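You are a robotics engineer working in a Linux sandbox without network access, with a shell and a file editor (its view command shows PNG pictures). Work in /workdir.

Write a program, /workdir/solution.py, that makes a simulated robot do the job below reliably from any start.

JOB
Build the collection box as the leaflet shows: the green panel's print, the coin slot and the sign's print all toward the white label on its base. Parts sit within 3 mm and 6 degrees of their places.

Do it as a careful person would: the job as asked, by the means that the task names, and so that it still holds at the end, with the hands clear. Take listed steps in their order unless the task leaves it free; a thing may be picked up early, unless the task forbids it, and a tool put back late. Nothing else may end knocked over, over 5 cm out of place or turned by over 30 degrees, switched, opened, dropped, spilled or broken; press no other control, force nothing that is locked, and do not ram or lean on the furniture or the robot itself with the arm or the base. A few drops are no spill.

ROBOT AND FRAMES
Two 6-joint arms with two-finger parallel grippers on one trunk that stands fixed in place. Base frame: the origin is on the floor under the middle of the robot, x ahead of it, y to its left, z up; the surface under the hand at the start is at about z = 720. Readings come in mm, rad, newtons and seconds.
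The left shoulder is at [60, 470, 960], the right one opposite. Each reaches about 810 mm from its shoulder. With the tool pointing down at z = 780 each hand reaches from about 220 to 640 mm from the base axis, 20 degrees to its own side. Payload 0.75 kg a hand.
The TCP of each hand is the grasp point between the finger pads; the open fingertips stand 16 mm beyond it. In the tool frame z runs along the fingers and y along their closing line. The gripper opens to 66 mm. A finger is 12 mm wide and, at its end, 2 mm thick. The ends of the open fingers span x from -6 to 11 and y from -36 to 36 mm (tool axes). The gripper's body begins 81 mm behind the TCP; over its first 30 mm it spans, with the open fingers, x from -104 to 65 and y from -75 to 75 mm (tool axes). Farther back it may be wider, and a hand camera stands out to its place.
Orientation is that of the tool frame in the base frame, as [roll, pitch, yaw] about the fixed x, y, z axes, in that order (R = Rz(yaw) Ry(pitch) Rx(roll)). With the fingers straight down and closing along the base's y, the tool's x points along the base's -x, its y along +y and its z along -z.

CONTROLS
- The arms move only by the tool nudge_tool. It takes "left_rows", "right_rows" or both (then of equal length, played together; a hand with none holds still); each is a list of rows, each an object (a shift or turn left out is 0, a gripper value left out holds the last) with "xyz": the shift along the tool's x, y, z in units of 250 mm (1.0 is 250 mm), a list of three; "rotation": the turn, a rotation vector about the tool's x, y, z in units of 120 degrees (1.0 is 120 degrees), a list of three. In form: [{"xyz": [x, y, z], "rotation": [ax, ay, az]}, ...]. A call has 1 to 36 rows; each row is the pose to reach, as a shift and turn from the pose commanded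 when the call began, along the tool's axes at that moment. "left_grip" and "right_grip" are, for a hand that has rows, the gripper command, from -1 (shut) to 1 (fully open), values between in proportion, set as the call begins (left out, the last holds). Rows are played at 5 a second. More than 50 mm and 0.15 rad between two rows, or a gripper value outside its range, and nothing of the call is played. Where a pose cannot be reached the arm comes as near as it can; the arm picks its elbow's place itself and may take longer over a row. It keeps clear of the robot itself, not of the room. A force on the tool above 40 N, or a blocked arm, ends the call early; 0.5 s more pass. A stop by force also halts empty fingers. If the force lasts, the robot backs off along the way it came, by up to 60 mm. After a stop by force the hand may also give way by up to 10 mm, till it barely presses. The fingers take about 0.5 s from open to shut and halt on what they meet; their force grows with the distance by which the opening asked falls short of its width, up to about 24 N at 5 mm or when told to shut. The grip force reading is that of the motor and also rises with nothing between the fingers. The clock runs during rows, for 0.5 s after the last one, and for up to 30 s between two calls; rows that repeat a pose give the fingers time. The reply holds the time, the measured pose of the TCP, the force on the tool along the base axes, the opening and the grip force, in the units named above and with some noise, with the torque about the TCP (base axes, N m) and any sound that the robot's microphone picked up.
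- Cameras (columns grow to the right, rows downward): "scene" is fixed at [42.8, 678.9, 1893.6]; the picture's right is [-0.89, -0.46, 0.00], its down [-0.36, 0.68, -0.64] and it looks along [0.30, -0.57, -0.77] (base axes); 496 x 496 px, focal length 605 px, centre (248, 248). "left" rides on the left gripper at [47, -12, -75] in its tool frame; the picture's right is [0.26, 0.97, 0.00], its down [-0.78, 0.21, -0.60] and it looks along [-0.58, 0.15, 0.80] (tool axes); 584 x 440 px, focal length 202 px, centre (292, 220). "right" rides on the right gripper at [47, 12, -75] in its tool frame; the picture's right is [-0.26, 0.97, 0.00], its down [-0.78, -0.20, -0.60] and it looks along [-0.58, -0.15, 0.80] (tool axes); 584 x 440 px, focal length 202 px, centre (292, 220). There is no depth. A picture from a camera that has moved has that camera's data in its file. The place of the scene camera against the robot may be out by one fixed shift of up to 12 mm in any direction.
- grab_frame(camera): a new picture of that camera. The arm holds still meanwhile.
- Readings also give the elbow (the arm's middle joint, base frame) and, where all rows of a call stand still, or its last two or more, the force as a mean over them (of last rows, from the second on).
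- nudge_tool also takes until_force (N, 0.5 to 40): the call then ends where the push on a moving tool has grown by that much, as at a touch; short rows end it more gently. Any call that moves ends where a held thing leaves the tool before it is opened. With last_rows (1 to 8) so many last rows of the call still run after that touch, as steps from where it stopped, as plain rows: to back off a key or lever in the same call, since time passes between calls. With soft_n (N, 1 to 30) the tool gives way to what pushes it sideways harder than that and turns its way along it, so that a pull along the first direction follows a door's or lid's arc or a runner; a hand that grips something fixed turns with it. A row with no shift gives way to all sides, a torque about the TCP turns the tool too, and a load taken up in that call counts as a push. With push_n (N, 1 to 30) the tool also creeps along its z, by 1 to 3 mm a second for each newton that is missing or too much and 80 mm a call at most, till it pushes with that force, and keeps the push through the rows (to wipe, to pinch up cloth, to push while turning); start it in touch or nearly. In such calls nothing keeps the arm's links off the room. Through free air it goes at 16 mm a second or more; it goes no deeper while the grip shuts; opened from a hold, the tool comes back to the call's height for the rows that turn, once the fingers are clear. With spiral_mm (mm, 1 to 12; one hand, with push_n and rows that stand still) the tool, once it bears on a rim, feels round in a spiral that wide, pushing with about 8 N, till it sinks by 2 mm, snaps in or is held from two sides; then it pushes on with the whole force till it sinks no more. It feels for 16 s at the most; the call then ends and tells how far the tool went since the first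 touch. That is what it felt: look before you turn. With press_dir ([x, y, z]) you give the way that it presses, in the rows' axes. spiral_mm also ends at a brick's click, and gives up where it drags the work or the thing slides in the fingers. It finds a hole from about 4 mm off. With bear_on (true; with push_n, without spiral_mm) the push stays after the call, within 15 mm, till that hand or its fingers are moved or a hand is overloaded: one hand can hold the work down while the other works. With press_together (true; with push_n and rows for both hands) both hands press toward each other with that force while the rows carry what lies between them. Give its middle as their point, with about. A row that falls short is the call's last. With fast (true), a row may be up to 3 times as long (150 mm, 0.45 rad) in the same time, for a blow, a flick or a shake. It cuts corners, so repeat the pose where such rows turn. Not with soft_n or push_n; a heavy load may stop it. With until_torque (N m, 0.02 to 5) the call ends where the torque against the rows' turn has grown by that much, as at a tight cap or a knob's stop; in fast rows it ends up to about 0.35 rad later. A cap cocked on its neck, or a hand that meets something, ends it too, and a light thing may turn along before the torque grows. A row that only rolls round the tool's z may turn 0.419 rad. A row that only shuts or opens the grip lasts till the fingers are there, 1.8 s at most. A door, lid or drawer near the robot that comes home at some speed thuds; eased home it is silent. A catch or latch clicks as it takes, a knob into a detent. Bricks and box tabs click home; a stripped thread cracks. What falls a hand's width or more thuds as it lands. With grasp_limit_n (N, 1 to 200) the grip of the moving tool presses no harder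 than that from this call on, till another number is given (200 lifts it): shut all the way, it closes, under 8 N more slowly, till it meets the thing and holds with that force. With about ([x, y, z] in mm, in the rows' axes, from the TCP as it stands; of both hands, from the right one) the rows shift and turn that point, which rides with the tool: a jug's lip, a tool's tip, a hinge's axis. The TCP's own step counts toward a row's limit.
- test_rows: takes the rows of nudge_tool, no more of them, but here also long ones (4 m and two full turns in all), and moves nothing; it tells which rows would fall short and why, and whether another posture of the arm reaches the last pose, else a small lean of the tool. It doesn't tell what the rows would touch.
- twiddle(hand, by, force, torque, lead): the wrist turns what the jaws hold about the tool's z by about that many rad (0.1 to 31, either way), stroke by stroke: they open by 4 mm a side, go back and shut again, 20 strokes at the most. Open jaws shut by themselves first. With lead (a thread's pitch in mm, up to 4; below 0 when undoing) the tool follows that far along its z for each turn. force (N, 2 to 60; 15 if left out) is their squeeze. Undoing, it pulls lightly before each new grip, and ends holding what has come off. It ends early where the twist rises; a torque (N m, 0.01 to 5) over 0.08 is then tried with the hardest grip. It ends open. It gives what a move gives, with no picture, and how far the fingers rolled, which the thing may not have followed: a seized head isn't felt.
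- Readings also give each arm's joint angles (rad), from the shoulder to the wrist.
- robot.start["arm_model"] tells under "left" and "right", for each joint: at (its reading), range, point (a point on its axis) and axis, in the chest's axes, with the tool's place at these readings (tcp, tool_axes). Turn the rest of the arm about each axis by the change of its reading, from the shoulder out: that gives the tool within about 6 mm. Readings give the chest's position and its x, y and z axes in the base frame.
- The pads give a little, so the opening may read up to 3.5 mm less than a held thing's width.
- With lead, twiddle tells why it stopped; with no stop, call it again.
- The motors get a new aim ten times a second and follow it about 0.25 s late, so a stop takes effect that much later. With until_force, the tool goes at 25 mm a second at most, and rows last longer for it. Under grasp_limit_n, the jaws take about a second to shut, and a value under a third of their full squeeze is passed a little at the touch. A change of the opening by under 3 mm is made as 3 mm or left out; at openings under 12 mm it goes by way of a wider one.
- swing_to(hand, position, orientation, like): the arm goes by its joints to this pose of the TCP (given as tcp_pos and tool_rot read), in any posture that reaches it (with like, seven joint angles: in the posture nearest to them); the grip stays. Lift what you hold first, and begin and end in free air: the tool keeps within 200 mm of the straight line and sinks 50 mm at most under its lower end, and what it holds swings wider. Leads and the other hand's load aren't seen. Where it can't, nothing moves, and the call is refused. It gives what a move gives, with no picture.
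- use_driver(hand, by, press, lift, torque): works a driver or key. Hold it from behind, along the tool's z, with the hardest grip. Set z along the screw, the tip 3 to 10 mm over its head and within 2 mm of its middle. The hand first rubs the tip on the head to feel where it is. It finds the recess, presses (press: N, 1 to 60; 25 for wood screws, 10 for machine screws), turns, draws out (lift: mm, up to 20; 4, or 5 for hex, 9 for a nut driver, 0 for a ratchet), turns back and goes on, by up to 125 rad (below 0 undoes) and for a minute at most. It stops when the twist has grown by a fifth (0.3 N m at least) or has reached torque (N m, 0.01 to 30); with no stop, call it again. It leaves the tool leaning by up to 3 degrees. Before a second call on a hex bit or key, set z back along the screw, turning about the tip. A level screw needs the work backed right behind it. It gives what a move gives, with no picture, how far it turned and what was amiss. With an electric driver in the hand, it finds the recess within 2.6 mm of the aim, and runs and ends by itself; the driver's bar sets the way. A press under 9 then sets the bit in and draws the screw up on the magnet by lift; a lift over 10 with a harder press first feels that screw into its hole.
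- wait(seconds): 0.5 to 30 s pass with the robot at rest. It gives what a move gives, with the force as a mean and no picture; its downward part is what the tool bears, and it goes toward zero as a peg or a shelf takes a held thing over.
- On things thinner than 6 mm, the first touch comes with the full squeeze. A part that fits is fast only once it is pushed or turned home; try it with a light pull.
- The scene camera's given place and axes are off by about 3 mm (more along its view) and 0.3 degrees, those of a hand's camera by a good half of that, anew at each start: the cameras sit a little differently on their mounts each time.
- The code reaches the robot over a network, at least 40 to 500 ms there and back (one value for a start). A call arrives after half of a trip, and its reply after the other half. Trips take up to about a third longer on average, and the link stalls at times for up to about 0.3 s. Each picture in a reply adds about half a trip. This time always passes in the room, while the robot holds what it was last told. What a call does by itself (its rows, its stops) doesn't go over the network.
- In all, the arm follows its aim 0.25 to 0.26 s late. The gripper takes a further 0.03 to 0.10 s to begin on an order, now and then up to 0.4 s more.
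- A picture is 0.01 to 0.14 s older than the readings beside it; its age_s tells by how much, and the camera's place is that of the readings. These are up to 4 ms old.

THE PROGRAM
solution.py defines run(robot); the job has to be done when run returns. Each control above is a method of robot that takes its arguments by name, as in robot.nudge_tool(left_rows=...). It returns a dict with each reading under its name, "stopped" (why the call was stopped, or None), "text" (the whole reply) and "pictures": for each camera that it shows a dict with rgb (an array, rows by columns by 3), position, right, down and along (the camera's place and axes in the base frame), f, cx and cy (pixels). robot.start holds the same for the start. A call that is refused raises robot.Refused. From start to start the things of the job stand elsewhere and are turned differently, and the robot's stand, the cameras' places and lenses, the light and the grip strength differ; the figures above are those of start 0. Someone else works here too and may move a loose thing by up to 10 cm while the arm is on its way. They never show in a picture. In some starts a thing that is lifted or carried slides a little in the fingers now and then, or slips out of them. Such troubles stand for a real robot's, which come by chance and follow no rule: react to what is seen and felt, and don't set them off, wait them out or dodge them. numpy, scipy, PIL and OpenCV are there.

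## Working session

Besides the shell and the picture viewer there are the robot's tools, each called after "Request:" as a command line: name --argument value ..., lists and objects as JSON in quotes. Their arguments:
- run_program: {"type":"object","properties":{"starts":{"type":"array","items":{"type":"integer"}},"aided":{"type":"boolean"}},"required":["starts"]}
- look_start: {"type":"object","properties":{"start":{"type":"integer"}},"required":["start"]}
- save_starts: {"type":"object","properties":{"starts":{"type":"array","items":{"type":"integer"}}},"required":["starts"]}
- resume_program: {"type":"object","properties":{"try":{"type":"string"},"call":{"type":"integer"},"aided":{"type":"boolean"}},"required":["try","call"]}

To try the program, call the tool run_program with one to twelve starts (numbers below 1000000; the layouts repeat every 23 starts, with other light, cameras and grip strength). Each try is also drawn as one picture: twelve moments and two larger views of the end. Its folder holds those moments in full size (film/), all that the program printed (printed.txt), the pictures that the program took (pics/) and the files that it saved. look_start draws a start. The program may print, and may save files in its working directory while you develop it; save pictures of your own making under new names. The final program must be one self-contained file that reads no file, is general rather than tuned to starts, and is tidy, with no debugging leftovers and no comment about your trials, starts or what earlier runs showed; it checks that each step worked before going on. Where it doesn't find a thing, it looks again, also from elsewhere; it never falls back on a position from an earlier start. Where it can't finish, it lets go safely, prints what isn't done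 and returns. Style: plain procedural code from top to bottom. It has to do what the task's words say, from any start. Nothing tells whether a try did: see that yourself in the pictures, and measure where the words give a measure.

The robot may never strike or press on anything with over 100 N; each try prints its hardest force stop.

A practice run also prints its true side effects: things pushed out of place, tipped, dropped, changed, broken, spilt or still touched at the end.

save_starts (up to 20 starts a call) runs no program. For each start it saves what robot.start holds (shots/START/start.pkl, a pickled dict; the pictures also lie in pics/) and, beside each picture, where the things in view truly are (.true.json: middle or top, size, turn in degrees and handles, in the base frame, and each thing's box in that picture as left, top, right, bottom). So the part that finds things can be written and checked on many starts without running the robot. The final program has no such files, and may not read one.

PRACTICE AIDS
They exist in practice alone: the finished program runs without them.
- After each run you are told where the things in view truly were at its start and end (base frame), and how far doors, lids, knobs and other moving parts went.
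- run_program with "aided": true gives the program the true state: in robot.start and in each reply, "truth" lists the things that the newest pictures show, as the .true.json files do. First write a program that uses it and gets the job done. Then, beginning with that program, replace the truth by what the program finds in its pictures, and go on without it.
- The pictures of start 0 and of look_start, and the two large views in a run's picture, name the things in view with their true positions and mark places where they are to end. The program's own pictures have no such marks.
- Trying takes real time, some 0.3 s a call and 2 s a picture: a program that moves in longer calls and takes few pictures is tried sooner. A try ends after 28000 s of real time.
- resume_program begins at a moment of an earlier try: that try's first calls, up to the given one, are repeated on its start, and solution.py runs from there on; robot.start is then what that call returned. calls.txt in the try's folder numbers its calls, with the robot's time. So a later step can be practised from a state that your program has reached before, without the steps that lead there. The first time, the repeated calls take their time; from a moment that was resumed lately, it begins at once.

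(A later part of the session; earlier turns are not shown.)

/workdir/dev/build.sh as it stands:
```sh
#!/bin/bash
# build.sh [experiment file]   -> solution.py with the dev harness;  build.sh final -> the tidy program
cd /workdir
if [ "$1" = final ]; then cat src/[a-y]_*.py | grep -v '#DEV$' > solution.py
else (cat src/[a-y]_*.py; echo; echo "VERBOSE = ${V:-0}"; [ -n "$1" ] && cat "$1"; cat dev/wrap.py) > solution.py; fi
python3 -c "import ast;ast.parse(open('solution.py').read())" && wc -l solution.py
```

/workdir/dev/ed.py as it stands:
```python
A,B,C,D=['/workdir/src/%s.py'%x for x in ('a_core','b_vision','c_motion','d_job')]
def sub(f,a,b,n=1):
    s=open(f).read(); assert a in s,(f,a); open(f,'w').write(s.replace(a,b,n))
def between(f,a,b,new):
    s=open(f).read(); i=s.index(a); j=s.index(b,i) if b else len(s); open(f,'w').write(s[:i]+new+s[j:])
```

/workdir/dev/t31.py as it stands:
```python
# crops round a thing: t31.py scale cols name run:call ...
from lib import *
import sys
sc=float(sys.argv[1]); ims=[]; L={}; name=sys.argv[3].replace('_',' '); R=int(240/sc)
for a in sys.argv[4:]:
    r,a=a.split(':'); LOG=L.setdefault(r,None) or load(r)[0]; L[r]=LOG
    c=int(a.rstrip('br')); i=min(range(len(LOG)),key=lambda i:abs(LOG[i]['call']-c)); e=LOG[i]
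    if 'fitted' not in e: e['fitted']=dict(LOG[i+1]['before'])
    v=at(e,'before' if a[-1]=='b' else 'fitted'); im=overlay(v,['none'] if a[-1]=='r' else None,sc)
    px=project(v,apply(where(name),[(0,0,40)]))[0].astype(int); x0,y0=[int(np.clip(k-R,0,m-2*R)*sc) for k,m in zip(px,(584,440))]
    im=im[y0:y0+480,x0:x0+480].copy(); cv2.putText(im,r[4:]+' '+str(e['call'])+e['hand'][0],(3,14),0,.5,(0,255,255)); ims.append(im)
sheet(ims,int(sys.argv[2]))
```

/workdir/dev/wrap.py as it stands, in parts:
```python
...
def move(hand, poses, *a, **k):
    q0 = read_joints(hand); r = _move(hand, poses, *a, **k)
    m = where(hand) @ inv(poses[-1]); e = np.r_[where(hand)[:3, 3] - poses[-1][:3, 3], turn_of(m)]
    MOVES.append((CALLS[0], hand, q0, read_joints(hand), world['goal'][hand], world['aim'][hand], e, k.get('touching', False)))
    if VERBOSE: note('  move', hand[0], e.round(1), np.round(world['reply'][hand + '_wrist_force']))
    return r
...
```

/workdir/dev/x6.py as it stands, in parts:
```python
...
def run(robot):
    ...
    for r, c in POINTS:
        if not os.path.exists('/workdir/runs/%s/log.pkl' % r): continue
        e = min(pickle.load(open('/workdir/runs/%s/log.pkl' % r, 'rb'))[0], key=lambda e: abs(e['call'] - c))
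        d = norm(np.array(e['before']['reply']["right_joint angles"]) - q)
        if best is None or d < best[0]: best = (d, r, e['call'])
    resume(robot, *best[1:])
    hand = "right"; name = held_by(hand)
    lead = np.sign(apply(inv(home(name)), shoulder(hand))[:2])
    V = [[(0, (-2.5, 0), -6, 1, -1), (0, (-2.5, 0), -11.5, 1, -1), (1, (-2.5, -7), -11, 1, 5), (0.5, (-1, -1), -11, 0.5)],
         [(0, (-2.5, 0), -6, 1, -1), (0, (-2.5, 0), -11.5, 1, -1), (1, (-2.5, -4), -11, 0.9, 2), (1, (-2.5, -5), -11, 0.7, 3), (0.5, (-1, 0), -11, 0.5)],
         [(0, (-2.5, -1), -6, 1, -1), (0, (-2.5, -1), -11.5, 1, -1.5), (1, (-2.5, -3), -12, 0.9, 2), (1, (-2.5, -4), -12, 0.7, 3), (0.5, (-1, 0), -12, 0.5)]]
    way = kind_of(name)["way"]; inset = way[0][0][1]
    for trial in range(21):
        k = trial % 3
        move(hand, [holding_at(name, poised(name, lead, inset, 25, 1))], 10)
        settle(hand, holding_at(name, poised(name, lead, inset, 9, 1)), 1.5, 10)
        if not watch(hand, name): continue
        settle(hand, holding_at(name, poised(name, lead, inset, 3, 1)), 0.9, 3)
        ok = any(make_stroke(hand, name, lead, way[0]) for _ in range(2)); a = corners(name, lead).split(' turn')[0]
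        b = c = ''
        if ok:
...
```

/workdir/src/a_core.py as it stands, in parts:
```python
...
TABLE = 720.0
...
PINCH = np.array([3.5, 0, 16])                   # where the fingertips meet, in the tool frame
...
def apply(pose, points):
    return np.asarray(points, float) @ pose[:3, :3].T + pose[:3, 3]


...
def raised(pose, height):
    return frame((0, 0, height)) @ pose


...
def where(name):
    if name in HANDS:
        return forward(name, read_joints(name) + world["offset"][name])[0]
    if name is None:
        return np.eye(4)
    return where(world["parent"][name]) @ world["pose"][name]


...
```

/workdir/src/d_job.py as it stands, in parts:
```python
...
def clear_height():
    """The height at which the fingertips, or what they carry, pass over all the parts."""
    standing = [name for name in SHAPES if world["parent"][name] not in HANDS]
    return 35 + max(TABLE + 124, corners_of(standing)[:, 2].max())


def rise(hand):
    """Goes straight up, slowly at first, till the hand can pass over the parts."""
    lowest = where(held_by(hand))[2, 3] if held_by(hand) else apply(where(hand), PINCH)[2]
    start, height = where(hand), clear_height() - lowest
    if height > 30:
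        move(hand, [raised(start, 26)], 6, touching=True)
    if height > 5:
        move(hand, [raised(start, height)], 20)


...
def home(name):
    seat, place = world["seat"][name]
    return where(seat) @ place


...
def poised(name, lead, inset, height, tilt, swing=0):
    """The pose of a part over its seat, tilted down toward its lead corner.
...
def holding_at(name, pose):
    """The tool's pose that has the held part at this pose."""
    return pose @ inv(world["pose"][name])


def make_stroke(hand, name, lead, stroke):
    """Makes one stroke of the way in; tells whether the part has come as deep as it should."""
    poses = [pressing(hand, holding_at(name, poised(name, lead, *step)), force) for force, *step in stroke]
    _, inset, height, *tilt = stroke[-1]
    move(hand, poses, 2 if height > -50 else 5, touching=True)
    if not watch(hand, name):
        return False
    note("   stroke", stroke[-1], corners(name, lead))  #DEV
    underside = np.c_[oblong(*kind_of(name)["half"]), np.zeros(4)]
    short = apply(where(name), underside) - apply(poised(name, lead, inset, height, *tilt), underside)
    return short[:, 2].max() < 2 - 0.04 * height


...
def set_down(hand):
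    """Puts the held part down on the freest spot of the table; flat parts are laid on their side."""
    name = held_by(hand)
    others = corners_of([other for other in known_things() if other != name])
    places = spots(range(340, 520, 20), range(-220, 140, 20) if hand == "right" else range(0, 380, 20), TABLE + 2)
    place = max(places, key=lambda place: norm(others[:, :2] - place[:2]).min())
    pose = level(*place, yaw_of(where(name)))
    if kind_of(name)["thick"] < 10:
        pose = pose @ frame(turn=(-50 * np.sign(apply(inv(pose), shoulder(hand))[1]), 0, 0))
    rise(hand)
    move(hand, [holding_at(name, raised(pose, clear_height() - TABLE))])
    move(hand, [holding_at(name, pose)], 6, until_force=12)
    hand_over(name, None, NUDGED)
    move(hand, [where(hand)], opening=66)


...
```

View /workdir/dev/m.png

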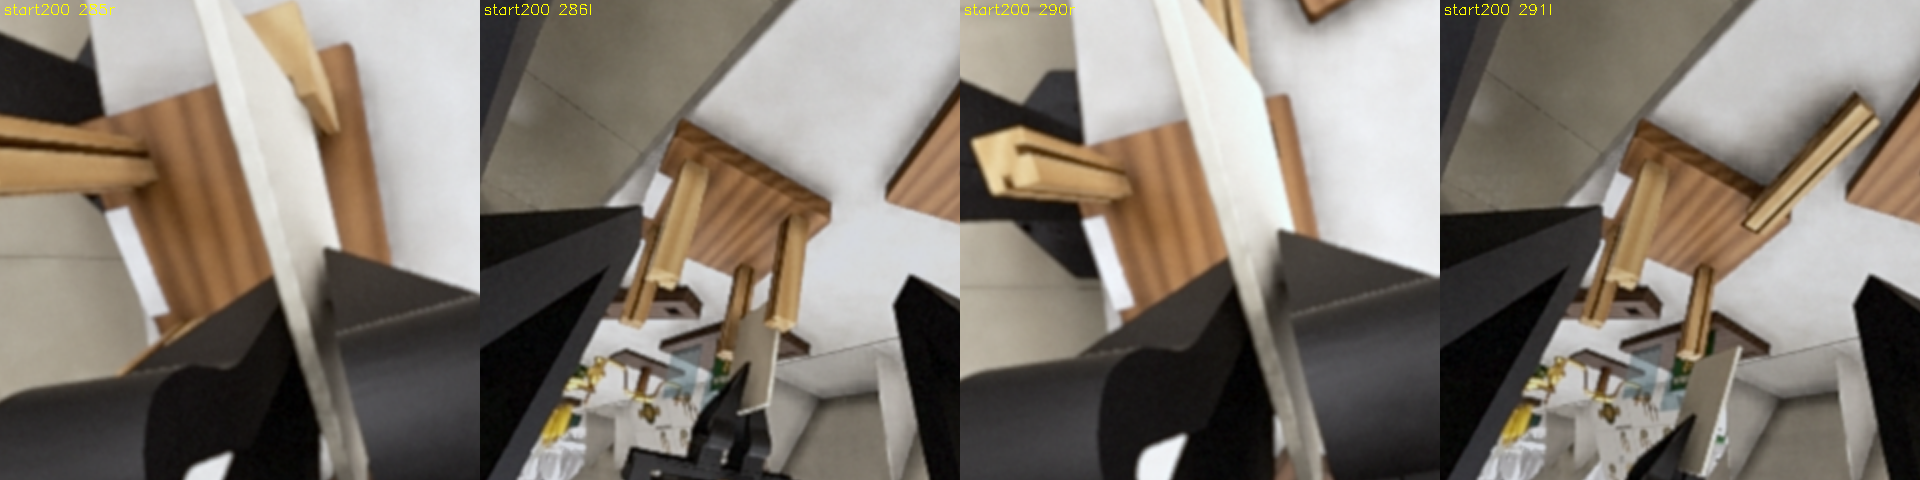

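```bash
cd /workdir/dev && python3 - <<'E'
from ed import *
sub(D,'''        [(0, (-2.5, 0), -6, 1, -1), (0, (-2.5, 0), -11.5, 1, -1), (1, (-2.5, -7), -11, 1, 5), (0.5, (-1, -1), -11, 0.5)],
        [(0.5, 0, -18, 0), (0.5, 0, -95, 0), (2.5, 0, -100, 0)]]),''','''        [(0, (-2.5, -1), -6, 1, -1), (0, (-2.5, -1), -11.5, 1, -1.5), (1, (-2.5, -3), -12, 0.9, 2), (1, (-2.5, -4), -12, 0.7, 3),
         (0.5, (-1, 0), -12, 0.5)],
        [(0.5, 0, -18, 0), (0.5, 0, -30, 0)], [(0.5, 0, -95, 0), (2.5, 0, -100, 0)]]),''')
sub(D,'tells whether the part has come as deep as it should."""','tells whether the part has come deep enough, and not beside its seat."""')
sub(D,'''    short = apply(where(name), underside) - apply(poised(name, lead, inset, height, *tilt), underside)
    return short[:, 2].max() < 2 - 0.04 * height
''','''    miss = (apply(where(name), underside) - apply(poised(name, lead, inset, height, *tilt), underside)) @ home(name)[:3, :3]
    return miss[:, 2].max() < 2 - 0.04 * height and (height > -10 or abs(miss[:, 1]).max() < 4.3)
''')
sub(D,'range(340, 520, 20)','range(400, 520, 20)')
sub(D,'''    rise(hand)
    move(hand, [holding_at(name, raised(pose, clear_height() - TABLE))])
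    move(hand, [holding_at(name, pose)], 6, until_force=12)
''','''    tool = holding_at(name, pose)
    rise(hand)
    move(hand, [raised(tool, clear_height() - TABLE)])
    move(hand, [raised(tool, TABLE + 18 - apply(tool, PINCH)[2])], 6, until_force=12)
''')
E
awk '$1>=9 && $1<=72 || $1>=232 && $1<=242 || $1>=280 && $1<=301' ../runs/022_start104/trace.txt | sed 's/([0-9.]*)//g' | awk '{k=$1; if(k!=p) printf "\n%s", $0; else printf " ; %s %s %s %s", $3,$5,$(NF-1),$NF; p=k}' | cut -c1-200
```

```text
 10    19 detect post block True [ 426.02 -309.02  720.     -0.      0.     80.32] ; detect block -0. -85.88] ; fit 0.45 0.45 base=0.45 ; fit 0.60 0.60 base=0.60 ; fit 0.61 col 0.29/0.0 ; drag [362. 0
 13    30 fit r 0.19 base=0.19 ; fit 0.39 0.39 base=0.39 ; fit 0.30 0.30 base=0.30 ; detect True -0.01 -97.28]
 16    34 fit r 0.96 base=0.96 ; drag [362. -120.95 -12.71]
 18    38 fit r 0.97 base=0.97
 22    43 fit r 0.94 base=0.94
 24    44 fit r 0.90 base=0.90
 28    51 gap 13.50
 34    62 fit r 0.96 base=0.96 ; drag [362. 0. ]
 36    67 fit r 0.96 base=0.96
 38    69 fit r 0.95 base=0.95
 40    71 fit r 0.06 base=0.06 ; fit 0.12 0.12 base=0.12 ; fit 0.03 0.03 base=0.03
 45    78 fit r 0.12 base=0.12 ; fit 0.19 0.19 base=0.19 ; fit 0.20 0.20 base=0.20 ; detect True 0. -91.64] ; drag [362. 0. ]
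 47    81 fit r 0.96 base=0.96
 52    86 fit r 0.95 base=0.95
 55    89 fit r 0.95 base=0.95
 61    97 gap 13.50
 67   107 fit r 0.96 base=0.96
 69   110 fit l 0.61 base=0.61 ; fit 0.91 0.91 base=0.91
 71   114 fit r 0.87 pblock=0.87 ; fit 0.87 0.87 pblock=0.87 ; fit 0.87 0.87 pblock=0.87
 72   114 fit r 0.80 pblock=0.87 p1=0.68 ; fit 0.81 pblock=0.87 p1=0.70 ; fit 0.81 pblock=0.87 p1=0.70 ; grooves 0.18 0.2 2.63] ; post grip 0.24, 0.3]
235   374 fit l 0.89 base=0.84 p1=0.79 p2=0.85 p3=0.82 ; fit 0.92 p2=0.93 p3=0.90 ; left [-0.3 -0.3 0.05]
236   374 fit l 0.85 base=0.83 p1=0.79 p2=0.85 p3=0.80 p4=0.29 ; fit 0.85 p3=0.80 p4=0.12 ; fit 0.86 p3=0.80 p4=0.22 ; back grip None False
237   374 fit l 0.84 base=0.82 p1=0.79 p2=0.81 p3=0.80 p4=0.37 ; fit 0.85 p3=0.82 p4=0.33 ; fit 0.85 p3=0.82 p4=0.29 ; back grip None False
238   374 fit l 0.87 base=0.82 p1=0.79 p2=0.86 p3=0.82 p4=0.48 ; fit 0.86 p3=0.82 p4=0.38 ; fit 0.87 p3=0.82 p4=0.33 ; back grip None False
240   380 fit l 0.82 base=0.77 p1=0.72 p2=0.87 p3=0.57 p4=0.76 ; fit 0.82 p3=0.57 p4=0.76 ; fit 0.81 p3=0.57 p4=0.74 ; back grip 0.38, 0.63]
242   388 fit r 0.76 panel block=0.76 ; fit 0.76 panel block=0.76 ; fit 0.76 panel block=0.76
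280   445 fit l 0.83 base=0.73 p1=0.75 p2=0.87 p3=0.74 p4=0.74 ; fit 0.84 p3=0.74 p4=0.74 ; fit 0.84 p3=0.74 p4=0.74 ; fit 0.89 p3=0.94 p4=0.85 ; left [0.18 0.11 2.94]
282   450 fit l 0.85 base=0.78 p1=0.69 p2=0.90 p3=0.71 p4=0.85 ; fit 0.85 p3=0.71 p4=0.85 ; fit 0.84 p3=0.67 p4=0.85 ; first grip 0.36, 0.45]
284   454 fit r 0.86 panel block=0.86 ; fit 0.86 panel block=0.86 ; fit 0.86 panel block=0.86
286   456 fit r 0.63 panel block=0.86 first pane=0.34 ; fit 0.68 first pane=0.71 ; fit 0.68 col 0.22/0.6
289   460 fit l 0.84 base=0.77 p1=0.72 p2=0.84 p3=0.75 p4=0.86 ; fit 0.84 p3=0.73 p4=0.86 ; fit 0.85 p3=0.75 p4=0.86 ; first grip 0.36, 0.45]
291   462 fit r 0.87 panel block=0.87 ; fit 0.86 panel block=0.86 ; fit 0.86 panel block=0.86
296   467 fit r 0.55 panel block=0.86 first pane=0.18 ; fit 0.69 first pane=0.70 ; fit 0.71 col 0.20/0.6
299   471 fit l 0.84 base=0.78 p1=0.63 p2=0.90 p3=0.70 p4=0.86 ; fit 0.82 p3=0.69 p4=0.86 ; fit 0.83 p3=0.69 p4=0.87 ; first grip 0.36, 0.45]
301   473 fit r 0.86 panel block=0.86 ; fit 0.86 panel block=0.86 ; fit 0.86 panel block=0.86
```

```bash
cd /workdir && dev/build.sh
```

```text
1328 solution.py
```

Request:
run_program --starts '[104,221,233,237,238,239,240,241,242,244]' --aided true

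```text
start 104: the program ran to its end; ended at 920 s after 530 calls; force stops 0; side effects: none; picture: runs/026_start104/film.png
truly, at the start (base frame, mm): collection box base middle [534.0, -26.0, 732.0], turned -97.0 degrees; grooved post middle [435.0, -224.0, 784.0], turned 82.0 degrees; grooved post middle [427.0, -283.0, 784.0], turned 172.0 degrees; grooved post middle [419.0, -343.0, 784.0], turned 82.0 degrees; grooved post middle [411.0, -402.0, 784.0], turned -8.0 degrees; front panel middle [529.0, -244.0, 775.0], turned -84.0 degrees; side pane middle [541.0, -367.0, 775.0], turned -84.0 degrees; back panel middle [619.0, -235.0, 775.0], turned -84.0 degrees; side pane middle [627.0, -359.0, 775.0], turned -84.0 degrees; slotted lid middle [515.0, 164.0, 738.0], turned -105.0 degrees; egg-shaped sign middle [380.0, 334.0, 776.0], turned -84.0 degrees; post block middle [423.0, -313.0, 733.0], turned -98.0 degrees; panel block middle [578.0, -301.0, 730.0], turned -84.0 degrees; cross arm middle [540.0, -550.0, 771.0], turned 0.0 degrees; branch stand middle [540.0, -550.0, 759.0], turned -90.0 degrees; candelabrum stem middle [470.0, -635.0, 772.0], turned -90.0 degrees
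truly, at the end (base frame, mm): collection box base middle [364.0, -35.0, 732.0], turned -92.0 degrees; grooved post middle [314.0, -81.0, 786.0], turned -2.0 degrees; grooved post middle [410.0, -85.0, 786.0], turned 88.0 degrees; grooved post middle [318.0, 15.0, 786.0], turned -92.0 degrees; front panel middle [314.0, -33.0, 793.0], turned -92.0 degrees; back panel middle [415.0, -37.0, 793.0], turned -92.0 degrees; side pane middle [362.0, -85.0, 793.0], turned -2.0 degrees; slotted lid middle [364.0, -34.0, 854.0], turned -92.0 degrees; egg-shaped sign middle [368.0, -34.0, 909.0], turned -92.0 degrees; post block middle [421.0, -314.0, 733.0], turned -98.0 degrees; sign block middle [382.0, 334.0, 729.0], turned -84.0 degrees; panel block middle [577.0, -301.0, 730.0], turned -85.0 degrees; cross arm middle [540.0, -550.0, 771.0], turned 0.0 degrees; branch stand middle [540.0, -550.0, 759.0], turned -90.0 degrees; candelabrum stem middle [470.0, -635.0, 772.0], turned -90.0 degrees
The collection box is built.

start 221: the program ran to its end; ended at 2336 s after 907 calls; force stops 0; side effects: none; picture: runs/026_start221/film.png
truly, at the start (base frame, mm): collection box base middle [511.0, -56.0, 732.0], turned -75.0 degrees; grooved post middle [351.0, -227.0, 784.0], turned 96.0 degrees; grooved post middle [357.0, -287.0, 784.0], turned -174.0 degrees; grooved post middle [363.0, -346.0, 784.0], turned 96.0 degrees; grooved post middle [369.0, -406.0, 784.0], turned 6.0 degrees; front panel middle [502.0, -301.0, 775.0], turned -80.0 degrees; side pane middle [523.0, -423.0, 775.0], turned -80.0 degrees; back panel middle [590.0, -285.0, 775.0], turned -80.0 degrees; side pane middle [608.0, -408.0, 775.0], turned -80.0 degrees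; slotted lid middle [442.0, 145.0, 738.0], turned -109.0 degrees; egg-shaped sign middle [450.0, 310.0, 776.0], turned -68.0 degrees; post block middle [360.0, -317.0, 733.0], turned -84.0 degrees; panel block middle [555.0, -355.0, 730.0], turned -80.0 degrees; cross arm middle [540.0, -600.0, 771.0], turned 0.0 degrees; branch stand middle [540.0, -600.0, 759.0], turned -90.0 degrees; sign block middle [452.0, 311.0, 729.0], turned -68.0 degrees
truly, at the end (base frame, mm): collection box base middle [363.0, -31.0, 732.0], turned -96.0 degrees; grooved post middle [311.0, -73.0, 786.0], turned -6.0 degrees; grooved post middle [598.0, -124.0, 730.0], turned -77.0 degrees; grooved post middle [319.0, 23.0, 786.0], turned -96.0 degrees; grooved post middle [518.0, 32.0, 730.0], turned 113.0 degrees; front panel middle [489.0, -134.0, 721.0], turned -90.0 degrees; side pane middle [377.0, 18.0, 779.0], turned 50.0 degrees; back panel middle [517.0, -34.0, 721.0], turned -79.0 degrees; side pane middle [391.0, -148.0, 734.0], turned -2.0 degrees; slotted lid middle [442.0, 145.0, 738.0], turned -109.0 degrees; egg-shaped sign middle [450.0, 310.0, 776.0], turned -68.0 degrees; post block middle [360.0, -317.0, 733.0], turned -84.0 degrees; sign block middle [452.0, 311.0, 729.0], turned -68.0 degrees; panel block middle [550.0, -356.0, 730.0], turned -80.0 degrees; cross arm middle [540.0, -600.0, 771.0], turned 0.0 degrees
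Not done: front panel, lid, sign

start 233: the program ran to its end; ended at 802 s after 521 calls; force stops 0; side effects: none; picture: runs/026_start233/film.png
truly, at the start (base frame, mm): collection box base middle [449.0, -66.0, 732.0], turned -69.0 degrees; grooved post middle [359.0, -291.0, 784.0], turned 88.0 degrees; grooved post middle [357.0, -351.0, 784.0], turned 178.0 degrees; grooved post middle [355.0, -411.0, 784.0], turned 88.0 degrees; grooved post middle [353.0, -471.0, 784.0], turned -2.0 degrees; front panel middle [463.0, -269.0, 775.0], turned -97.0 degrees; side pane middle [449.0, -392.0, 775.0], turned -97.0 degrees; back panel middle [552.0, -279.0, 775.0], turned -97.0 degrees; side pane middle [534.0, -402.0, 775.0], turned -97.0 degrees; slotted lid middle [370.0, 129.0, 738.0], turned -71.0 degrees; egg-shaped sign middle [501.0, 319.0, 776.0], turned -79.0 degrees; post block middle [356.0, -381.0, 733.0], turned -92.0 degrees; cross arm middle [490.0, -600.0, 771.0], turned 0.0 degrees; panel block middle [498.0, -335.0, 730.0], turned -97.0 degrees; branch stand middle [490.0, -600.0, 759.0], turned -90.0 degrees; candelabrum stem middle [420.0, -685.0, 772.0], turned -90.0 degrees
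truly, at the end (base frame, mm): collection box base middle [357.0, -45.0, 732.0], turned -90.0 degrees; grooved post middle [309.0, -93.0, 786.0], turned 0.0 degrees; grooved post middle [405.0, -92.0, 786.0], turned 90.0 degrees; grooved post middle [309.0, 3.0, 786.0], turned -90.0 degrees; grooved post middle [405.0, 3.0, 786.0], turned -180.0 degrees; front panel middle [306.0, -45.0, 793.0], turned -90.0 degrees; side pane middle [357.0, 6.0, 793.0], turned 0.0 degrees; back panel middle [408.0, -44.0, 793.0], turned -90.0 degrees; side pane middle [357.0, -95.0, 793.0], turned 0.0 degrees; slotted lid middle [357.0, -44.0, 854.0], turned -90.0 degrees; egg-shaped sign middle [361.0, -44.0, 909.0], turned -90.0 degrees; post block middle [354.0, -383.0, 733.0], turned -91.0 degrees; panel block middle [496.0, -336.0, 730.0], turned -97.0 degrees; sign block middle [503.0, 319.0, 729.0], turned -79.0 degrees; cross arm middle [490.0, -600.0, 771.0], turned 0.0 degrees; branch stand middle [490.0, -600.0, 759.0], turned -90.0 degrees
The collection box is built.

start 237: the program ran to its end; ended at 916 s after 575 calls; force stops 0; side effects: none; picture: runs/026_start237/film.png
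truly, at the start (base frame, mm): collection box base middle [520.0, -35.0, 732.0], turned -117.0 degrees; grooved post middle [418.0, -280.0, 784.0], turned 98.0 degrees; grooved post middle [426.0, -339.0, 784.0], turned -172.0 degrees; grooved post middle [435.0, -399.0, 784.0], turned 98.0 degrees; grooved post middle [443.0, -458.0, 784.0], turned 8.0 degrees; front panel middle [529.0, -240.0, 775.0], turned -91.0 degrees; side pane middle [527.0, -364.0, 775.0], turned -91.0 degrees; back panel middle [619.0, -242.0, 775.0], turned -91.0 degrees; side pane middle [613.0, -366.0, 775.0], turned -91.0 degrees; slotted lid middle [520.0, 163.0, 738.0], turned -92.0 degrees; egg-shaped sign middle [574.0, 326.0, 776.0], turned -77.0 degrees; post block middle [430.0, -369.0, 733.0], turned -82.0 degrees; panel block middle [571.0, -303.0, 730.0], turned -91.0 degrees; cross arm middle [540.0, -600.0, 771.0], turned 0.0 degrees; branch stand middle [540.0, -600.0, 759.0], turned -90.0 degrees
truly, at the end (base frame, mm): collection box base middle [361.0, -37.0, 732.0], turned -96.0 degrees; grooved post middle [405.0, -90.0, 786.0], turned 84.0 degrees; front panel middle [311.0, -32.0, 793.0], turned -96.0 degrees; back panel middle [412.0, -42.0, 793.0], turned -96.0 degrees; side pane middle [357.0, -87.0, 793.0], turned -6.0 degrees; slotted lid middle [361.0, -36.0, 853.0], turned -96.0 degrees; egg-shaped sign middle [365.0, -37.0, 909.0], turned -95.0 degrees; post block middle [430.0, -369.0, 733.0], turned -83.0 degrees; panel block middle [567.0, -304.0, 730.0], turned -91.0 degrees; sign block middle [575.0, 326.0, 729.0], turned -77.0 degrees; cross arm middle [540.0, -600.0, 771.0], turned 0.0 degrees
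The collection box is built.

start 238: the program ran to its end; ended at 920 s after 580 calls; force stops 0; side effects: none; picture: runs/026_start238/film.png
truly, at the start (base frame, mm): collection box base middle [479.0, -28.0, 732.0], turned -110.0 degrees; grooved post middle [389.0, -247.0, 784.0], turned 97.0 degrees; grooved post middle [396.0, -306.0, 784.0], turned -173.0 degrees; grooved post middle [404.0, -366.0, 784.0], turned 97.0 degrees; grooved post middle [411.0, -425.0, 784.0], turned 7.0 degrees; front panel middle [520.0, -235.0, 775.0], turned -89.0 degrees; side pane middle [522.0, -359.0, 775.0], turned -89.0 degrees; back panel middle [610.0, -233.0, 775.0], turned -89.0 degrees; side pane middle [608.0, -357.0, 775.0], turned -89.0 degrees; slotted lid middle [468.0, 158.0, 738.0], turned -82.0 degrees; egg-shaped sign middle [495.0, 341.0, 776.0], turned -111.0 degrees; post block middle [400.0, -336.0, 733.0], turned -83.0 degrees; panel block middle [564.0, -296.0, 730.0], turned -89.0 degrees; cross arm middle [540.0, -550.0, 771.0], turned 0.0 degrees; branch stand middle [540.0, -550.0, 759.0], turned -90.0 degrees; candelabrum stem middle [470.0, -635.0, 772.0], turned -90.0 degrees
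truly, at the end (base frame, mm): collection box base middle [362.0, -44.0, 732.0], turned -93.0 degrees; grooved post middle [312.0, -90.0, 786.0], turned -3.0 degrees; grooved post middle [408.0, -94.0, 786.0], turned 87.0 degrees; grooved post middle [317.0, 7.0, 786.0], turned -93.0 degrees; front panel middle [312.0, -41.0, 793.0], turned -93.0 degrees; back panel middle [413.0, -46.0, 793.0], turned -93.0 degrees; side pane middle [359.0, -94.0, 793.0], turned -3.0 degrees; slotted lid middle [362.0, -44.0, 854.0], turned -93.0 degrees; egg-shaped sign middle [366.0, -44.0, 909.0], turned -92.0 degrees; post block middle [396.0, -337.0, 733.0], turned -83.0 degrees; sign block middle [494.0, 340.0, 729.0], turned -111.0 degrees; panel block middle [560.0, -296.0, 730.0], turned -89.0 degrees; cross arm middle [540.0, -550.0, 771.0], turned 0.0 degrees; branch stand middle [540.0, -550.0, 759.0], turned -90.0 degrees; candelabrum stem middle [470.0, -635.0, 772.0], turned -90.0 degrees
The collection box is built.

start 239: the program ran to its end; ended at 844 s after 512 calls; force stops 0; side effects: none; picture: runs/026_start239/film.png
truly, at the start (base frame, mm): collection box base middle [506.0, -67.0, 732.0], turned -120.0 degrees; grooved post middle [408.0, -222.0, 784.0], turned 84.0 degrees; grooved post middle [402.0, -282.0, 784.0], turned 174.0 degrees; grooved post middle [397.0, -342.0, 784.0], turned 84.0 degrees; grooved post middle [391.0, -401.0, 784.0], turned -6.0 degrees; front panel middle [496.0, -335.0, 775.0], turned -90.0 degrees; side pane middle [496.0, -459.0, 775.0], turned -90.0 degrees; back panel middle [586.0, -335.0, 775.0], turned -90.0 degrees; side pane middle [582.0, -459.0, 775.0], turned -90.0 degrees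; slotted lid middle [395.0, 119.0, 738.0], turned -91.0 degrees; egg-shaped sign middle [422.0, 307.0, 776.0], turned -116.0 degrees; post block middle [399.0, -312.0, 733.0], turned -96.0 degrees; sign block middle [424.0, 305.0, 729.0], turned -116.0 degrees; panel block middle [539.0, -397.0, 730.0], turned -90.0 degrees
truly, at the end (base frame, mm): collection box base middle [364.0, -61.0, 732.0], turned -100.0 degrees; grooved post middle [309.0, -100.0, 786.0], turned -11.0 degrees; grooved post middle [403.0, -118.0, 786.0], turned 80.0 degrees; grooved post middle [326.0, -5.0, 786.0], turned -100.0 degrees; front panel middle [315.0, -52.0, 793.0], turned -100.0 degrees; side pane middle [374.0, -12.0, 793.0], turned -10.0 degrees; side pane middle [355.0, -111.0, 793.0], turned -10.0 degrees; slotted lid middle [365.0, -61.0, 854.0], turned -101.0 degrees; egg-shaped sign middle [369.0, -62.0, 909.0], turned -101.0 degrees; post block middle [398.0, -312.0, 733.0], turned -96.0 degrees; sign block middle [420.0, 307.0, 729.0], turned -116.0 degrees; panel block middle [534.0, -398.0, 730.0], turned -90.0 degrees; cross arm middle [540.0, -600.0, 771.0], turned 0.0 degrees
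The collection box is built.

start 240: the program ran to its end; ended at 748 s after 507 calls; force stops 0; side effects: none; picture: runs/026_start240/film.png
truly, at the start (base frame, mm): collection box base middle [427.0, -54.0, 732.0], turned -74.0 degrees; grooved post middle [290.0, -225.0, 784.0], turned 103.0 degrees; grooved post middle [304.0, -284.0, 784.0], turned -167.0 degrees; grooved post middle [317.0, -342.0, 784.0], turned 103.0 degrees; grooved post middle [331.0, -400.0, 784.0], turned 13.0 degrees; front panel middle [474.0, -243.0, 775.0], turned -83.0 degrees; side pane middle [489.0, -366.0, 775.0], turned -83.0 degrees; back panel middle [563.0, -232.0, 775.0], turned -83.0 degrees; side pane middle [575.0, -356.0, 775.0], turned -83.0 degrees; slotted lid middle [415.0, 143.0, 738.0], turned -105.0 degrees; egg-shaped sign middle [496.0, 323.0, 776.0], turned -121.0 degrees; post block middle [311.0, -313.0, 733.0], turned -77.0 degrees; panel block middle [524.0, -300.0, 730.0], turned -83.0 degrees; cross arm middle [490.0, -600.0, 771.0], turned 0.0 degrees; branch stand middle [490.0, -600.0, 759.0], turned -90.0 degrees; candelabrum stem middle [420.0, -685.0, 772.0], turned -90.0 degrees
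truly, at the end (base frame, mm): collection box base middle [366.0, -39.0, 732.0], turned -90.0 degrees; grooved post middle [319.0, -87.0, 786.0], turned 0.0 degrees; grooved post middle [415.0, -87.0, 786.0], turned 90.0 degrees; grooved post middle [319.0, 9.0, 786.0], turned -90.0 degrees; grooved post middle [415.0, 9.0, 786.0], turned -180.0 degrees; front panel middle [316.0, -39.0, 793.0], turned -90.0 degrees; side pane middle [366.0, 11.0, 793.0], turned 0.0 degrees; back panel middle [417.0, -39.0, 793.0], turned -90.0 degrees; side pane middle [366.0, -89.0, 793.0], turned 0.0 degrees; slotted lid middle [366.0, -38.0, 854.0], turned -90.0 degrees; egg-shaped sign middle [370.0, -38.0, 909.0], turned -90.0 degrees; post block middle [310.0, -312.0, 733.0], turned -77.0 degrees; sign block middle [500.0, 320.0, 729.0], turned -121.0 degrees; panel block middle [524.0, -300.0, 730.0], turned -83.0 degrees; cross arm middle [490.0, -600.0, 771.0], turned 0.0 degrees; branch stand middle [490.0, -600.0, 759.0], turned -90.0 degrees
The collection box is built.

start 241: the program ran to its end; ended at 915 s after 526 calls; force stops 0; side effects: none; picture: runs/026_start241/film.png
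truly, at the start (base frame, mm): collection box base middle [411.0, -66.0, 732.0], turned -106.0 degrees; grooved post middle [362.0, -297.0, 784.0], turned 91.0 degrees; grooved post middle [362.0, -357.0, 784.0], turned -179.0 degrees; grooved post middle [363.0, -417.0, 784.0], turned 91.0 degrees; grooved post middle [364.0, -477.0, 784.0], turned 1.0 degrees; front panel middle [452.0, -297.0, 775.0], turned -77.0 degrees; side pane middle [481.0, -417.0, 775.0], turned -77.0 degrees; back panel middle [540.0, -276.0, 775.0], turned -77.0 degrees; side pane middle [564.0, -397.0, 775.0], turned -77.0 degrees; slotted lid middle [493.0, 122.0, 738.0], turned -79.0 degrees; egg-shaped sign middle [468.0, 309.0, 776.0], turned -79.0 degrees; post block middle [363.0, -387.0, 733.0], turned -89.0 degrees; panel block middle [508.0, -347.0, 730.0], turned -77.0 degrees; cross arm middle [490.0, -600.0, 771.0], turned 0.0 degrees; branch stand middle [490.0, -600.0, 759.0], turned -90.0 degrees; candelabrum stem middle [420.0, -685.0, 772.0], turned -90.0 degrees
truly, at the end (base frame, mm): collection box base middle [365.0, -60.0, 732.0], turned -92.0 degrees; grooved post middle [316.0, -106.0, 786.0], turned -2.0 degrees; grooved post middle [412.0, -109.0, 786.0], turned 88.0 degrees; grooved post middle [319.0, -10.0, 786.0], turned -92.0 degrees; front panel middle [315.0, -58.0, 793.0], turned -92.0 degrees; side pane middle [367.0, -9.0, 793.0], turned -2.0 degrees; back panel middle [416.0, -61.0, 793.0], turned -92.0 degrees; side pane middle [363.0, -110.0, 793.0], turned -2.0 degrees; slotted lid middle [365.0, -59.0, 854.0], turned -92.0 degrees; egg-shaped sign middle [368.0, -59.0, 909.0], turned -91.0 degrees; post block middle [361.0, -387.0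, 733.0], turned -90.0 degrees; sign block middle [473.0, 308.0, 729.0], turned -79.0 degrees; panel block middle [507.0, -348.0, 730.0], turned -76.0 degrees; cross arm middle [490.0, -600.0, 771.0], turned 0.0 degrees; branch stand middle [490.0, -600.0, 759.0], turned -90.0 degrees
The collection box is built.

start 242: the program ran to its end; ended at 379 s after 241 calls; force stops 0; side effects: none; picture: runs/026_start242/film.png
truly, at the start (base frame, mm): collection box base middle [534.0, -26.0, 732.0], turned -97.0 degrees; grooved post middle [435.0, -224.0, 784.0], turned 82.0 degrees; grooved post middle [427.0, -283.0, 784.0], turned 172.0 degrees; grooved post middle [419.0, -343.0, 784.0], turned 82.0 degrees; grooved post middle [411.0, -402.0, 784.0], turned -8.0 degrees; front panel middle [529.0, -244.0, 775.0], turned -84.0 degrees; side pane middle [541.0, -367.0, 775.0], turned -84.0 degrees; back panel middle [619.0, -235.0, 775.0], turned -84.0 degrees; side pane middle [626.0, -359.0, 775.0], turned -84.0 degrees; slotted lid middle [515.0, 164.0, 738.0], turned -105.0 degrees; egg-shaped sign middle [380.0, 334.0, 776.0], turned -84.0 degrees; post block middle [423.0, -313.0, 733.0], turned -98.0 degrees; cross arm middle [540.0, -550.0, 771.0], turned 0.0 degrees; panel block middle [578.0, -301.0, 730.0], turned -84.0 degrees; branch stand middle [540.0, -550.0, 759.0], turned -90.0 degrees; candelabrum stem middle [470.0, -635.0, 772.0], turned -90.0 degrees
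truly, at the end (base frame, mm): collection box base middle [365.0, -46.0, 732.0], turned -93.0 degrees; grooved post middle [315.0, -92.0, 786.0], turned -3.0 degrees; grooved post middle [411.0, -97.0, 786.0], turned 87.0 degrees; grooved post middle [319.0, 4.0, 786.0], turned -93.0 degrees; grooved post middle [415.0, 0.0, 786.0], turned 177.0 degrees; front panel middle [529.0, -244.0, 775.0], turned -84.0 degrees; side pane middle [541.0, -367.0, 775.0], turned -84.0 degrees; back panel middle [619.0, -235.0, 775.0], turned -84.0 degrees; side pane middle [626.0, -359.0, 775.0], turned -84.0 degrees; slotted lid middle [515.0, 164.0, 738.0], turned -105.0 degrees; egg-shaped sign middle [380.0, 334.0, 776.0], turned -84.0 degrees; sign block middle [383.0, 334.0, 729.0], turned -84.0 degrees; post block middle [420.0, -313.0, 733.0], turned -98.0 degrees; panel block middle [578.0, -301.0, 730.0], turned -84.0 degrees; cross arm middle [540.0, -550.0, 771.0], turned 0.0 degrees; branch stand middle [540.0, -550.0, 759.0], turned -90.0 degrees
Not done: back panel, first pane, second pane, front panel, lid, sign

start 244: the program ran to its end; ended at 752 s after 519 calls; force stops 0; side effects: none; picture: runs/026_start244/film.png
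truly, at the start (base frame, mm): collection box base middle [511.0, -56.0, 732.0], turned -75.0 degrees; grooved post middle [351.0, -227.0, 784.0], turned 96.0 degrees; grooved post middle [357.0, -287.0, 784.0], turned -174.0 degrees; grooved post middle [363.0, -346.0, 784.0], turned 96.0 degrees; grooved post middle [369.0, -406.0, 784.0], turned 6.0 degrees; front panel middle [502.0, -301.0, 775.0], turned -80.0 degrees; side pane middle [523.0, -423.0, 775.0], turned -80.0 degrees; back panel middle [590.0, -285.0, 775.0], turned -80.0 degrees; side pane middle [608.0, -408.0, 775.0], turned -80.0 degrees; slotted lid middle [442.0, 145.0, 738.0], turned -109.0 degrees; egg-shaped sign middle [450.0, 310.0, 776.0], turned -68.0 degrees; post block middle [360.0, -317.0, 733.0], turned -84.0 degrees; panel block middle [555.0, -355.0, 730.0], turned -80.0 degrees; cross arm middle [540.0, -600.0, 771.0], turned 0.0 degrees; branch stand middle [540.0, -600.0, 759.0], turned -90.0 degrees; candelabrum stem middle [470.0, -685.0, 772.0], turned -90.0 degrees
truly, at the end (base frame, mm): collection box base middle [362.0, -48.0, 732.0], turned -90.0 degrees; grooved post middle [315.0, -96.0, 786.0], turned 0.0 degrees; grooved post middle [411.0, -96.0, 786.0], turned 90.0 degrees; grooved post middle [315.0, 0.0, 786.0], turned -90.0 degrees; grooved post middle [411.0, 0.0, 786.0], turned -180.0 degrees; front panel middle [312.0, -48.0, 793.0], turned -90.0 degrees; side pane middle [362.0, 3.0, 793.0], turned 0.0 degrees; back panel middle [414.0, -48.0, 793.0], turned -90.0 degrees; side pane middle [363.0, -98.0, 793.0], turned 0.0 degrees; slotted lid middle [362.0, -47.0, 854.0], turned -90.0 degrees; egg-shaped sign middle [366.0, -47.0, 909.0],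 turned -89.0 degrees; post block middle [360.0, -317.0, 733.0], turned -85.0 degrees; sign block middle [451.0, 311.0, 729.0], turned -68.0 degrees; panel block middle [553.0, -355.0, 730.0], turned -80.0 degrees; cross arm middle [540.0, -600.0, 771.0], turned 0.0 degrees
The collection box is built.
```

```bash
cd /workdir/dev; python3 sm.py 026 | cut -c1-1300
```

```text
026_start104 NO-base@3 NO-signblock@3 NO-base@5 NO-postblock@10 NO-panelblock@10 drag-r | p1@39 h.. | p2@82 !slid 3/1@100 h.. | p3@124 h.. | p4@163 h.. | back@201 | back@202 | back@203 | back@205 h.... !nothome@252 | back@253 !slid 3/0@272 h.... | first@300 h.... | second@341 h.... pr0.87 | front@391 h.... | lid@441 h... pr0.18 | sign@488 h... END@530
026_start221 drag-r | p1@31 h.. | p2@72 h.. | p3@115 !slid 7/2@131 h.. | p4@155 h.. | back@189 h..... | first@232 h.... | second@280 h.... pr0.83 | front@329 h.. !slid 1/6@357. h.... !slid 3/9@388. !slid 4/13@391. NO-base@395 {396 None ['heard: thud, thud']} NO-base@399 NO-base@401 NO-base@403 NO-base@405 NO-base@407 NO-base@409 NO-base@411 NO-base@413 NO-base@415 NO-base@417 NO-base@419 NO-base@421 !unseen 1.80@426 NO-base@427 NO-base@430 NO-base@432 NO-base@434 NO-base@436 NO-base@438 NO-base@440 NO-base@442 NO-base@444 NO-base@446 NO-base@448 NO-base@450 NO-base@452 NO-base@454 NO-base@457 NO-base@459 NO-base@461 NO-base@463 NO-base@465 NO-base@467 NO-base@469 NO-base@471 NO-base@473 NO-base@475 NO-base@477 NO-base@479 NO-base@481 NO-base@484 NO-base@486 NO-base@488 NO-base@490 NO-base@492 NO-base@494 NO-base@496 NO-base@498 NO-base@500 NO-base@502 NO-base@504 NO-base@506 NO-base@508 NO-base@511 NO-base@513 NO-base@515 NO-base@517 NO-base@519 NO-base@521 NO-base@523 NO-base@525 NO-base@527 NO-base@529 NO-base@531 NO-base@533 NO-base@535 NO-base@538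 NO-base@540 NO-base@542 NO-base@544 NO-base@546 NO-base@548 NO-base@550 NO-base@552 NO-base@554 NO-base@556 NO-base@558 NO-base@560 NO-base@562 NO-base@565 NO-base@567 NO-base@569 NO-base@571 NO-base@573 NO-base@575 NO-base@577 NO-b
026_start233 NO-signblock@3 NO-panelblock@8 drag-r NO-base@21 refound-base@24 drag-r | p1@46 h.. | p2@90 h.. | p3@138 h.. | p4@178 h.. | back@217 h...... | first@273 !slid 4/0@292 h.... | second@319 h.... pr0.84 | front@361 h.... | lid@404 h... pr0.22 | sign@450 h... h... END@521
026_start237 NO-signblock@3 NO-postblock@8 NO-panelblock@8 drag-r | p1@36 h.. | p2@80 h.. | p3@121 h.. | p4@166 h.. | back@200 h.... | first@250 !slid 4/1@270 h.... | second@297 h.... pr0.93 | front@348 !slid 5/1@363 h.... | lid@392 h... pr0.22 | sign@441 h... !nothome@483 | sign@484 h... !nothome@529 | sign@530 h... END@575
026_start238 drag-r | p1@36 h.. | p2@75 h.. | p3@114 h.. | p4@155 h.. | back@190 h.... | first@238 h.... | second@281 h.... pr0.91 | front@334 h..... | lid@382 | lid@390 NO-lid@392 NO-lid@395 refound-lid@397 | lid@399 h.... h.. h.... pr0.24 | sign@494 h... !nothome@533 | sign@534 h... END@580
026_start239 drag-r | p1@28 h.. | p2@67 h.. | p3@110 h.. | p4@153 h.. | back@188 h..... | first@240 h.... | second@284 h.... pr0.84 | front@331 h.... !nothome@374 | front@375 h.... | lid@423 h.... pr0.24 | sign@470 h... END@512
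026_start240 NO-panelblock@6 drag-r | p1@32 h.. | p2@73 h.. | p3@113 !slid 3/0@136 h.. | p4@156 h.. | back@191 !slid 3/1@210 h.... | first@237 h.... | second@286 h.... pr0.88 | front@334 h.... | lid@378 h !slid 3/1@409... pr0.24 | sign@425 h... !nothome@465 | sign@466 h... END@507
026_start241 drag-r | p1@30 h.. | p2@74 h.. | p3@115 h.. | p4@153 h.. | back@191 h.... | first@236 h.... | second@280 h.... pr0.93 | front@324 h.... | lid@368 h.. h.... pr0.29 | sign@438 h... !nothome@477 | sign@478 h... END@526
026_start242 NO-postblock@6 NO-panelblock@6 drag-r drag-r drag-r | p1@59 h.. | p2@100 !slid 12/0@117 h.. | p3@142 h.. | p4@184 h.. | back@221 | back@222 | back@223 | back@225 | back@226 | back@227 | back@229 | back@230 | back@231 | back@233 | back@234 | back@235 | back@237 | back@238 | back@239 END@241
026_start244 NO-panelblock@6 drag-r | p1@33 !slid 10/1@48 h.. | p2@75 h.. | p3@118 h.. | p4@159 h.. | back@193 !slid 3/1@211 h.... | first@237 h..... | second@282 h.... pr0.82 | front@331 h.... | lid@371 h.. h... pr0.25 | sign@434 h... !nothome@472 | sign@473 h... END@519
```

```bash
cd /workdir/dev && export OMP_NUM_THREADS=1; awk '$1>=329 && $1<=396' ../runs/026_start221/trace.txt | grep -v " fit " | cut -c1-170; ls -la ../runs/026_start221/log.pkl; python3 t30.py 026_start221:340:396; python3 t31.py 2 4 front_panel 026_start221:350 026_start221:351 026_start221:381 026_start221:382 026_start221:384 026_start221:385 026_start221:390 026_start221:391
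```

```text
329   577 print front panel 0.83 650
329   577 front panel grip [  3.5   0.   74.    0.  180.    0. ] [0.59, 0.77, 0.42, 0.42]
337   590 gap 1.80
343   599 seek [0.79 0.76 0.69 0.7 ] [-0.33  0.31 -1.47  0.1  -1.68 -0.2 ]
348   613 hover [ 1. -1.] A[2.6 0.6 3.1] B[ 2.1  0.8 11.9] turn[ 6.1  5.9 -0.5] base[363.3 -39.1 -91.8]
351   617    stroke (0.5, (0, -1), -5, 1) A[ 0.4 -2.9 -5.6] B[-0.  -3.5  3. ] turn[5.9 5.8 0.1] base[363.1 -39.1 -91.8]
354   624 seek [0.74 0.74 0.69 0.68] [ 0.06  0.19  0.31  0.58  3.11 -0.33]
354   624    stroke (0.5, (-1, 0), -12, 0.5) A[  5.    0.3 -10.6] B[ 4.3 -1.   0.8] turn[3.1 7.7 0.6] base[362.6 -38.8 -92. ]
357   636 seek [0.74 0.7  0.7  0.68] [ 0.1   0.02  0.29  0.06 -0.   -0.26]
357   636 !slid 1/6 [ 1.03 -0.01  0.49] [ 0.28  6.21 -0.12]
357   636    stroke (0.5, (-1, 0), -12, 0.5) A[  8.1   0.2 -11.6] B[ 6.9 -1.1  3.1] turn[ 2.7 10.   0.7] base[362.6 -38.2 -92. ]
363   649 seek [0.8  0.78 0.77 0.75] [-0.37  0.18 -1.16  0.07 -0.95 -0.  ]
369   661 seek [0.78 0.77 0.78 0.7 ] [-0.17  0.08  0.14 -0.    0.16 -0.13]
373   674 hover [ 1. -1.] A[ 1.5 -0.1  2. ] B[ 1.1  0.1 10.8] turn[ 5.9  5.9 -0.4] base[362.5 -37.9 -91.8]
376   678 seek [0.78 0.73 0.78 0.72] [-0.05  0.01  0.27 -0.03  0.05 -0.11]
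376   678    stroke (0.5, (0, -1), -5, 1) A[ 1.2 -5.4 -9.5] B[ 0.8 -6.8 -1.8] turn[5.9 5.2 0.7] base[362.7 -37.9 -91.9]
379   689 seek [0.79 0.76 0.74 0.72] [-0.09  0.13 -0.37  0.04 -0.23 -0.11]
379   689    stroke (0.5, (-1, 0), -12, 0.5) A[ 4.3 -1.9 -7.4] B[ 3.6 -2.5  2.8] turn[2.7 6.9 0.3] base[362.9 -37.9 -91.8]
382   702 seek [0.75 0.73 0.72 0.68] [-0.13  0.06  0.5  -0.14  0.08 -0.24]
382   702    stroke (0.5, (-1, 0), -12, 0.5) A[  1.   -1.2 -13.5] B[ 0.8 -2.2 -8.2] turn[3.2 3.6 0.6] base[363.  -38.  -91.8]
385   714 seek [0.76 0.74 0.72 0.71] [-0.04  0.11 -0.17  0.04 -0.07 -0.16]
385   714    stroke (0.5, 0, -30, 0) A[  0.4  -1.5 -30.9] B[  0.4  -2.3 -30.5] turn[-0.4  0.2  0.6] base[363.3 -37.9 -91.9]
388   726 seek [0.67 0.68 0.62 0.61] [-2.78  0.2  -1.06  0.82  1.73  0.45]
388   726 !slid 3/9 [-3.31 -0.08 -0.85] [ 0.74 -8.9  -0.6 ]
388   726    stroke (2.5, 0, -100, 0) A[ -6.1   0.1 -78.1] B[ -6.8  -1.3 -89.5] turn[-0.4 -7.7  1. ] base[363.3 -37.5 -92.1]
391   735 seek [0.63 0.63 0.6  0.69] [  0.75  -0.12  -3.57  -0.36 -13.31  -0.13]
391   735 !slid 4/13 [-2.85 -0.06 -3.08] [ -0.06 -12.9   -0.3 ]
391   735    stroke (2.5, 0, -100, 0) A[ -9.6   1.  -75.1] B[-11.4   0.4 -92.6] turn[  0.3 -11.9   0.4] base[363.8 -37.2 -92.1]
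395   750 detect base False 
396   750 REPLY nudge_tool None ['heard: thud, thud']
-rw-r--r-- 1 agent agent 30880900 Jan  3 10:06 ../runs/026_start221/log.pkl
026_start221
343 front panel est [  0.3 -50.5 217.4] est-true [0.4 0.5 2.4] tilt 10/9 yaw 0 foot 883.9/881
347 front panel est [  5.3 -54.5 187.1] est-true [1.3 0.5 3.1] tilt 8/8 yaw 0 foot 854.7/851
351 front panel est [  4.8 -58.8 171.3] est-true [1.7 1.2 3.3] tilt 8/9 yaw 0 foot 838.6/835
354 front panel est [  1.9 -53.4 167.7] est-true [3.  0.6 2.7] tilt 8/11 yaw -0 foot 833.6/829
357 front panel est [  1.  -53.2 168. ] est-true [2.  0.8 2. ] tilt 10/10 yaw 1 foot 832.5/831
363 front panel est [  1.5 -56.  213.4] est-true [2.5 1.  2.4] tilt 9/9 yaw 1 foot 880.3/877
369 front panel est [  3.4 -54.2 186.5] est-true [2.4 0.8 2.5] tilt 9/9 yaw 1 foot 853.2/851
376 front panel est [  3.5 -61.7 167.1] est-true [ 0.4 -0.7  2.1] tilt 8/8 yaw 1 foot 834.7/832
379 front panel est [  1.9 -55.  170.3] est-true [2.  0.  2.3] tilt 7/8 yaw 0 foot 836.7/835
382 front panel est [  2.2 -54.9 162. ] est-true [2.2 0.1 2. ] tilt 5/5 yaw 1 foot 830.6/829
385 front panel est [ -0.2 -52.1 142.3] est-true [2.9 1.  1.3] tilt 0/1 yaw 1 foot 813.2/812
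388 front panel est [ -0.2 -50.9  88.8] est-true [6.  0.3 0.8] tilt 8/4 yaw 2 foot 754.6/756
391 front panel est [  0.4 -50.1  88.1] est-true [6.5 1.  3.1] tilt 12/5 yaw 1 foot 751.5/752
```

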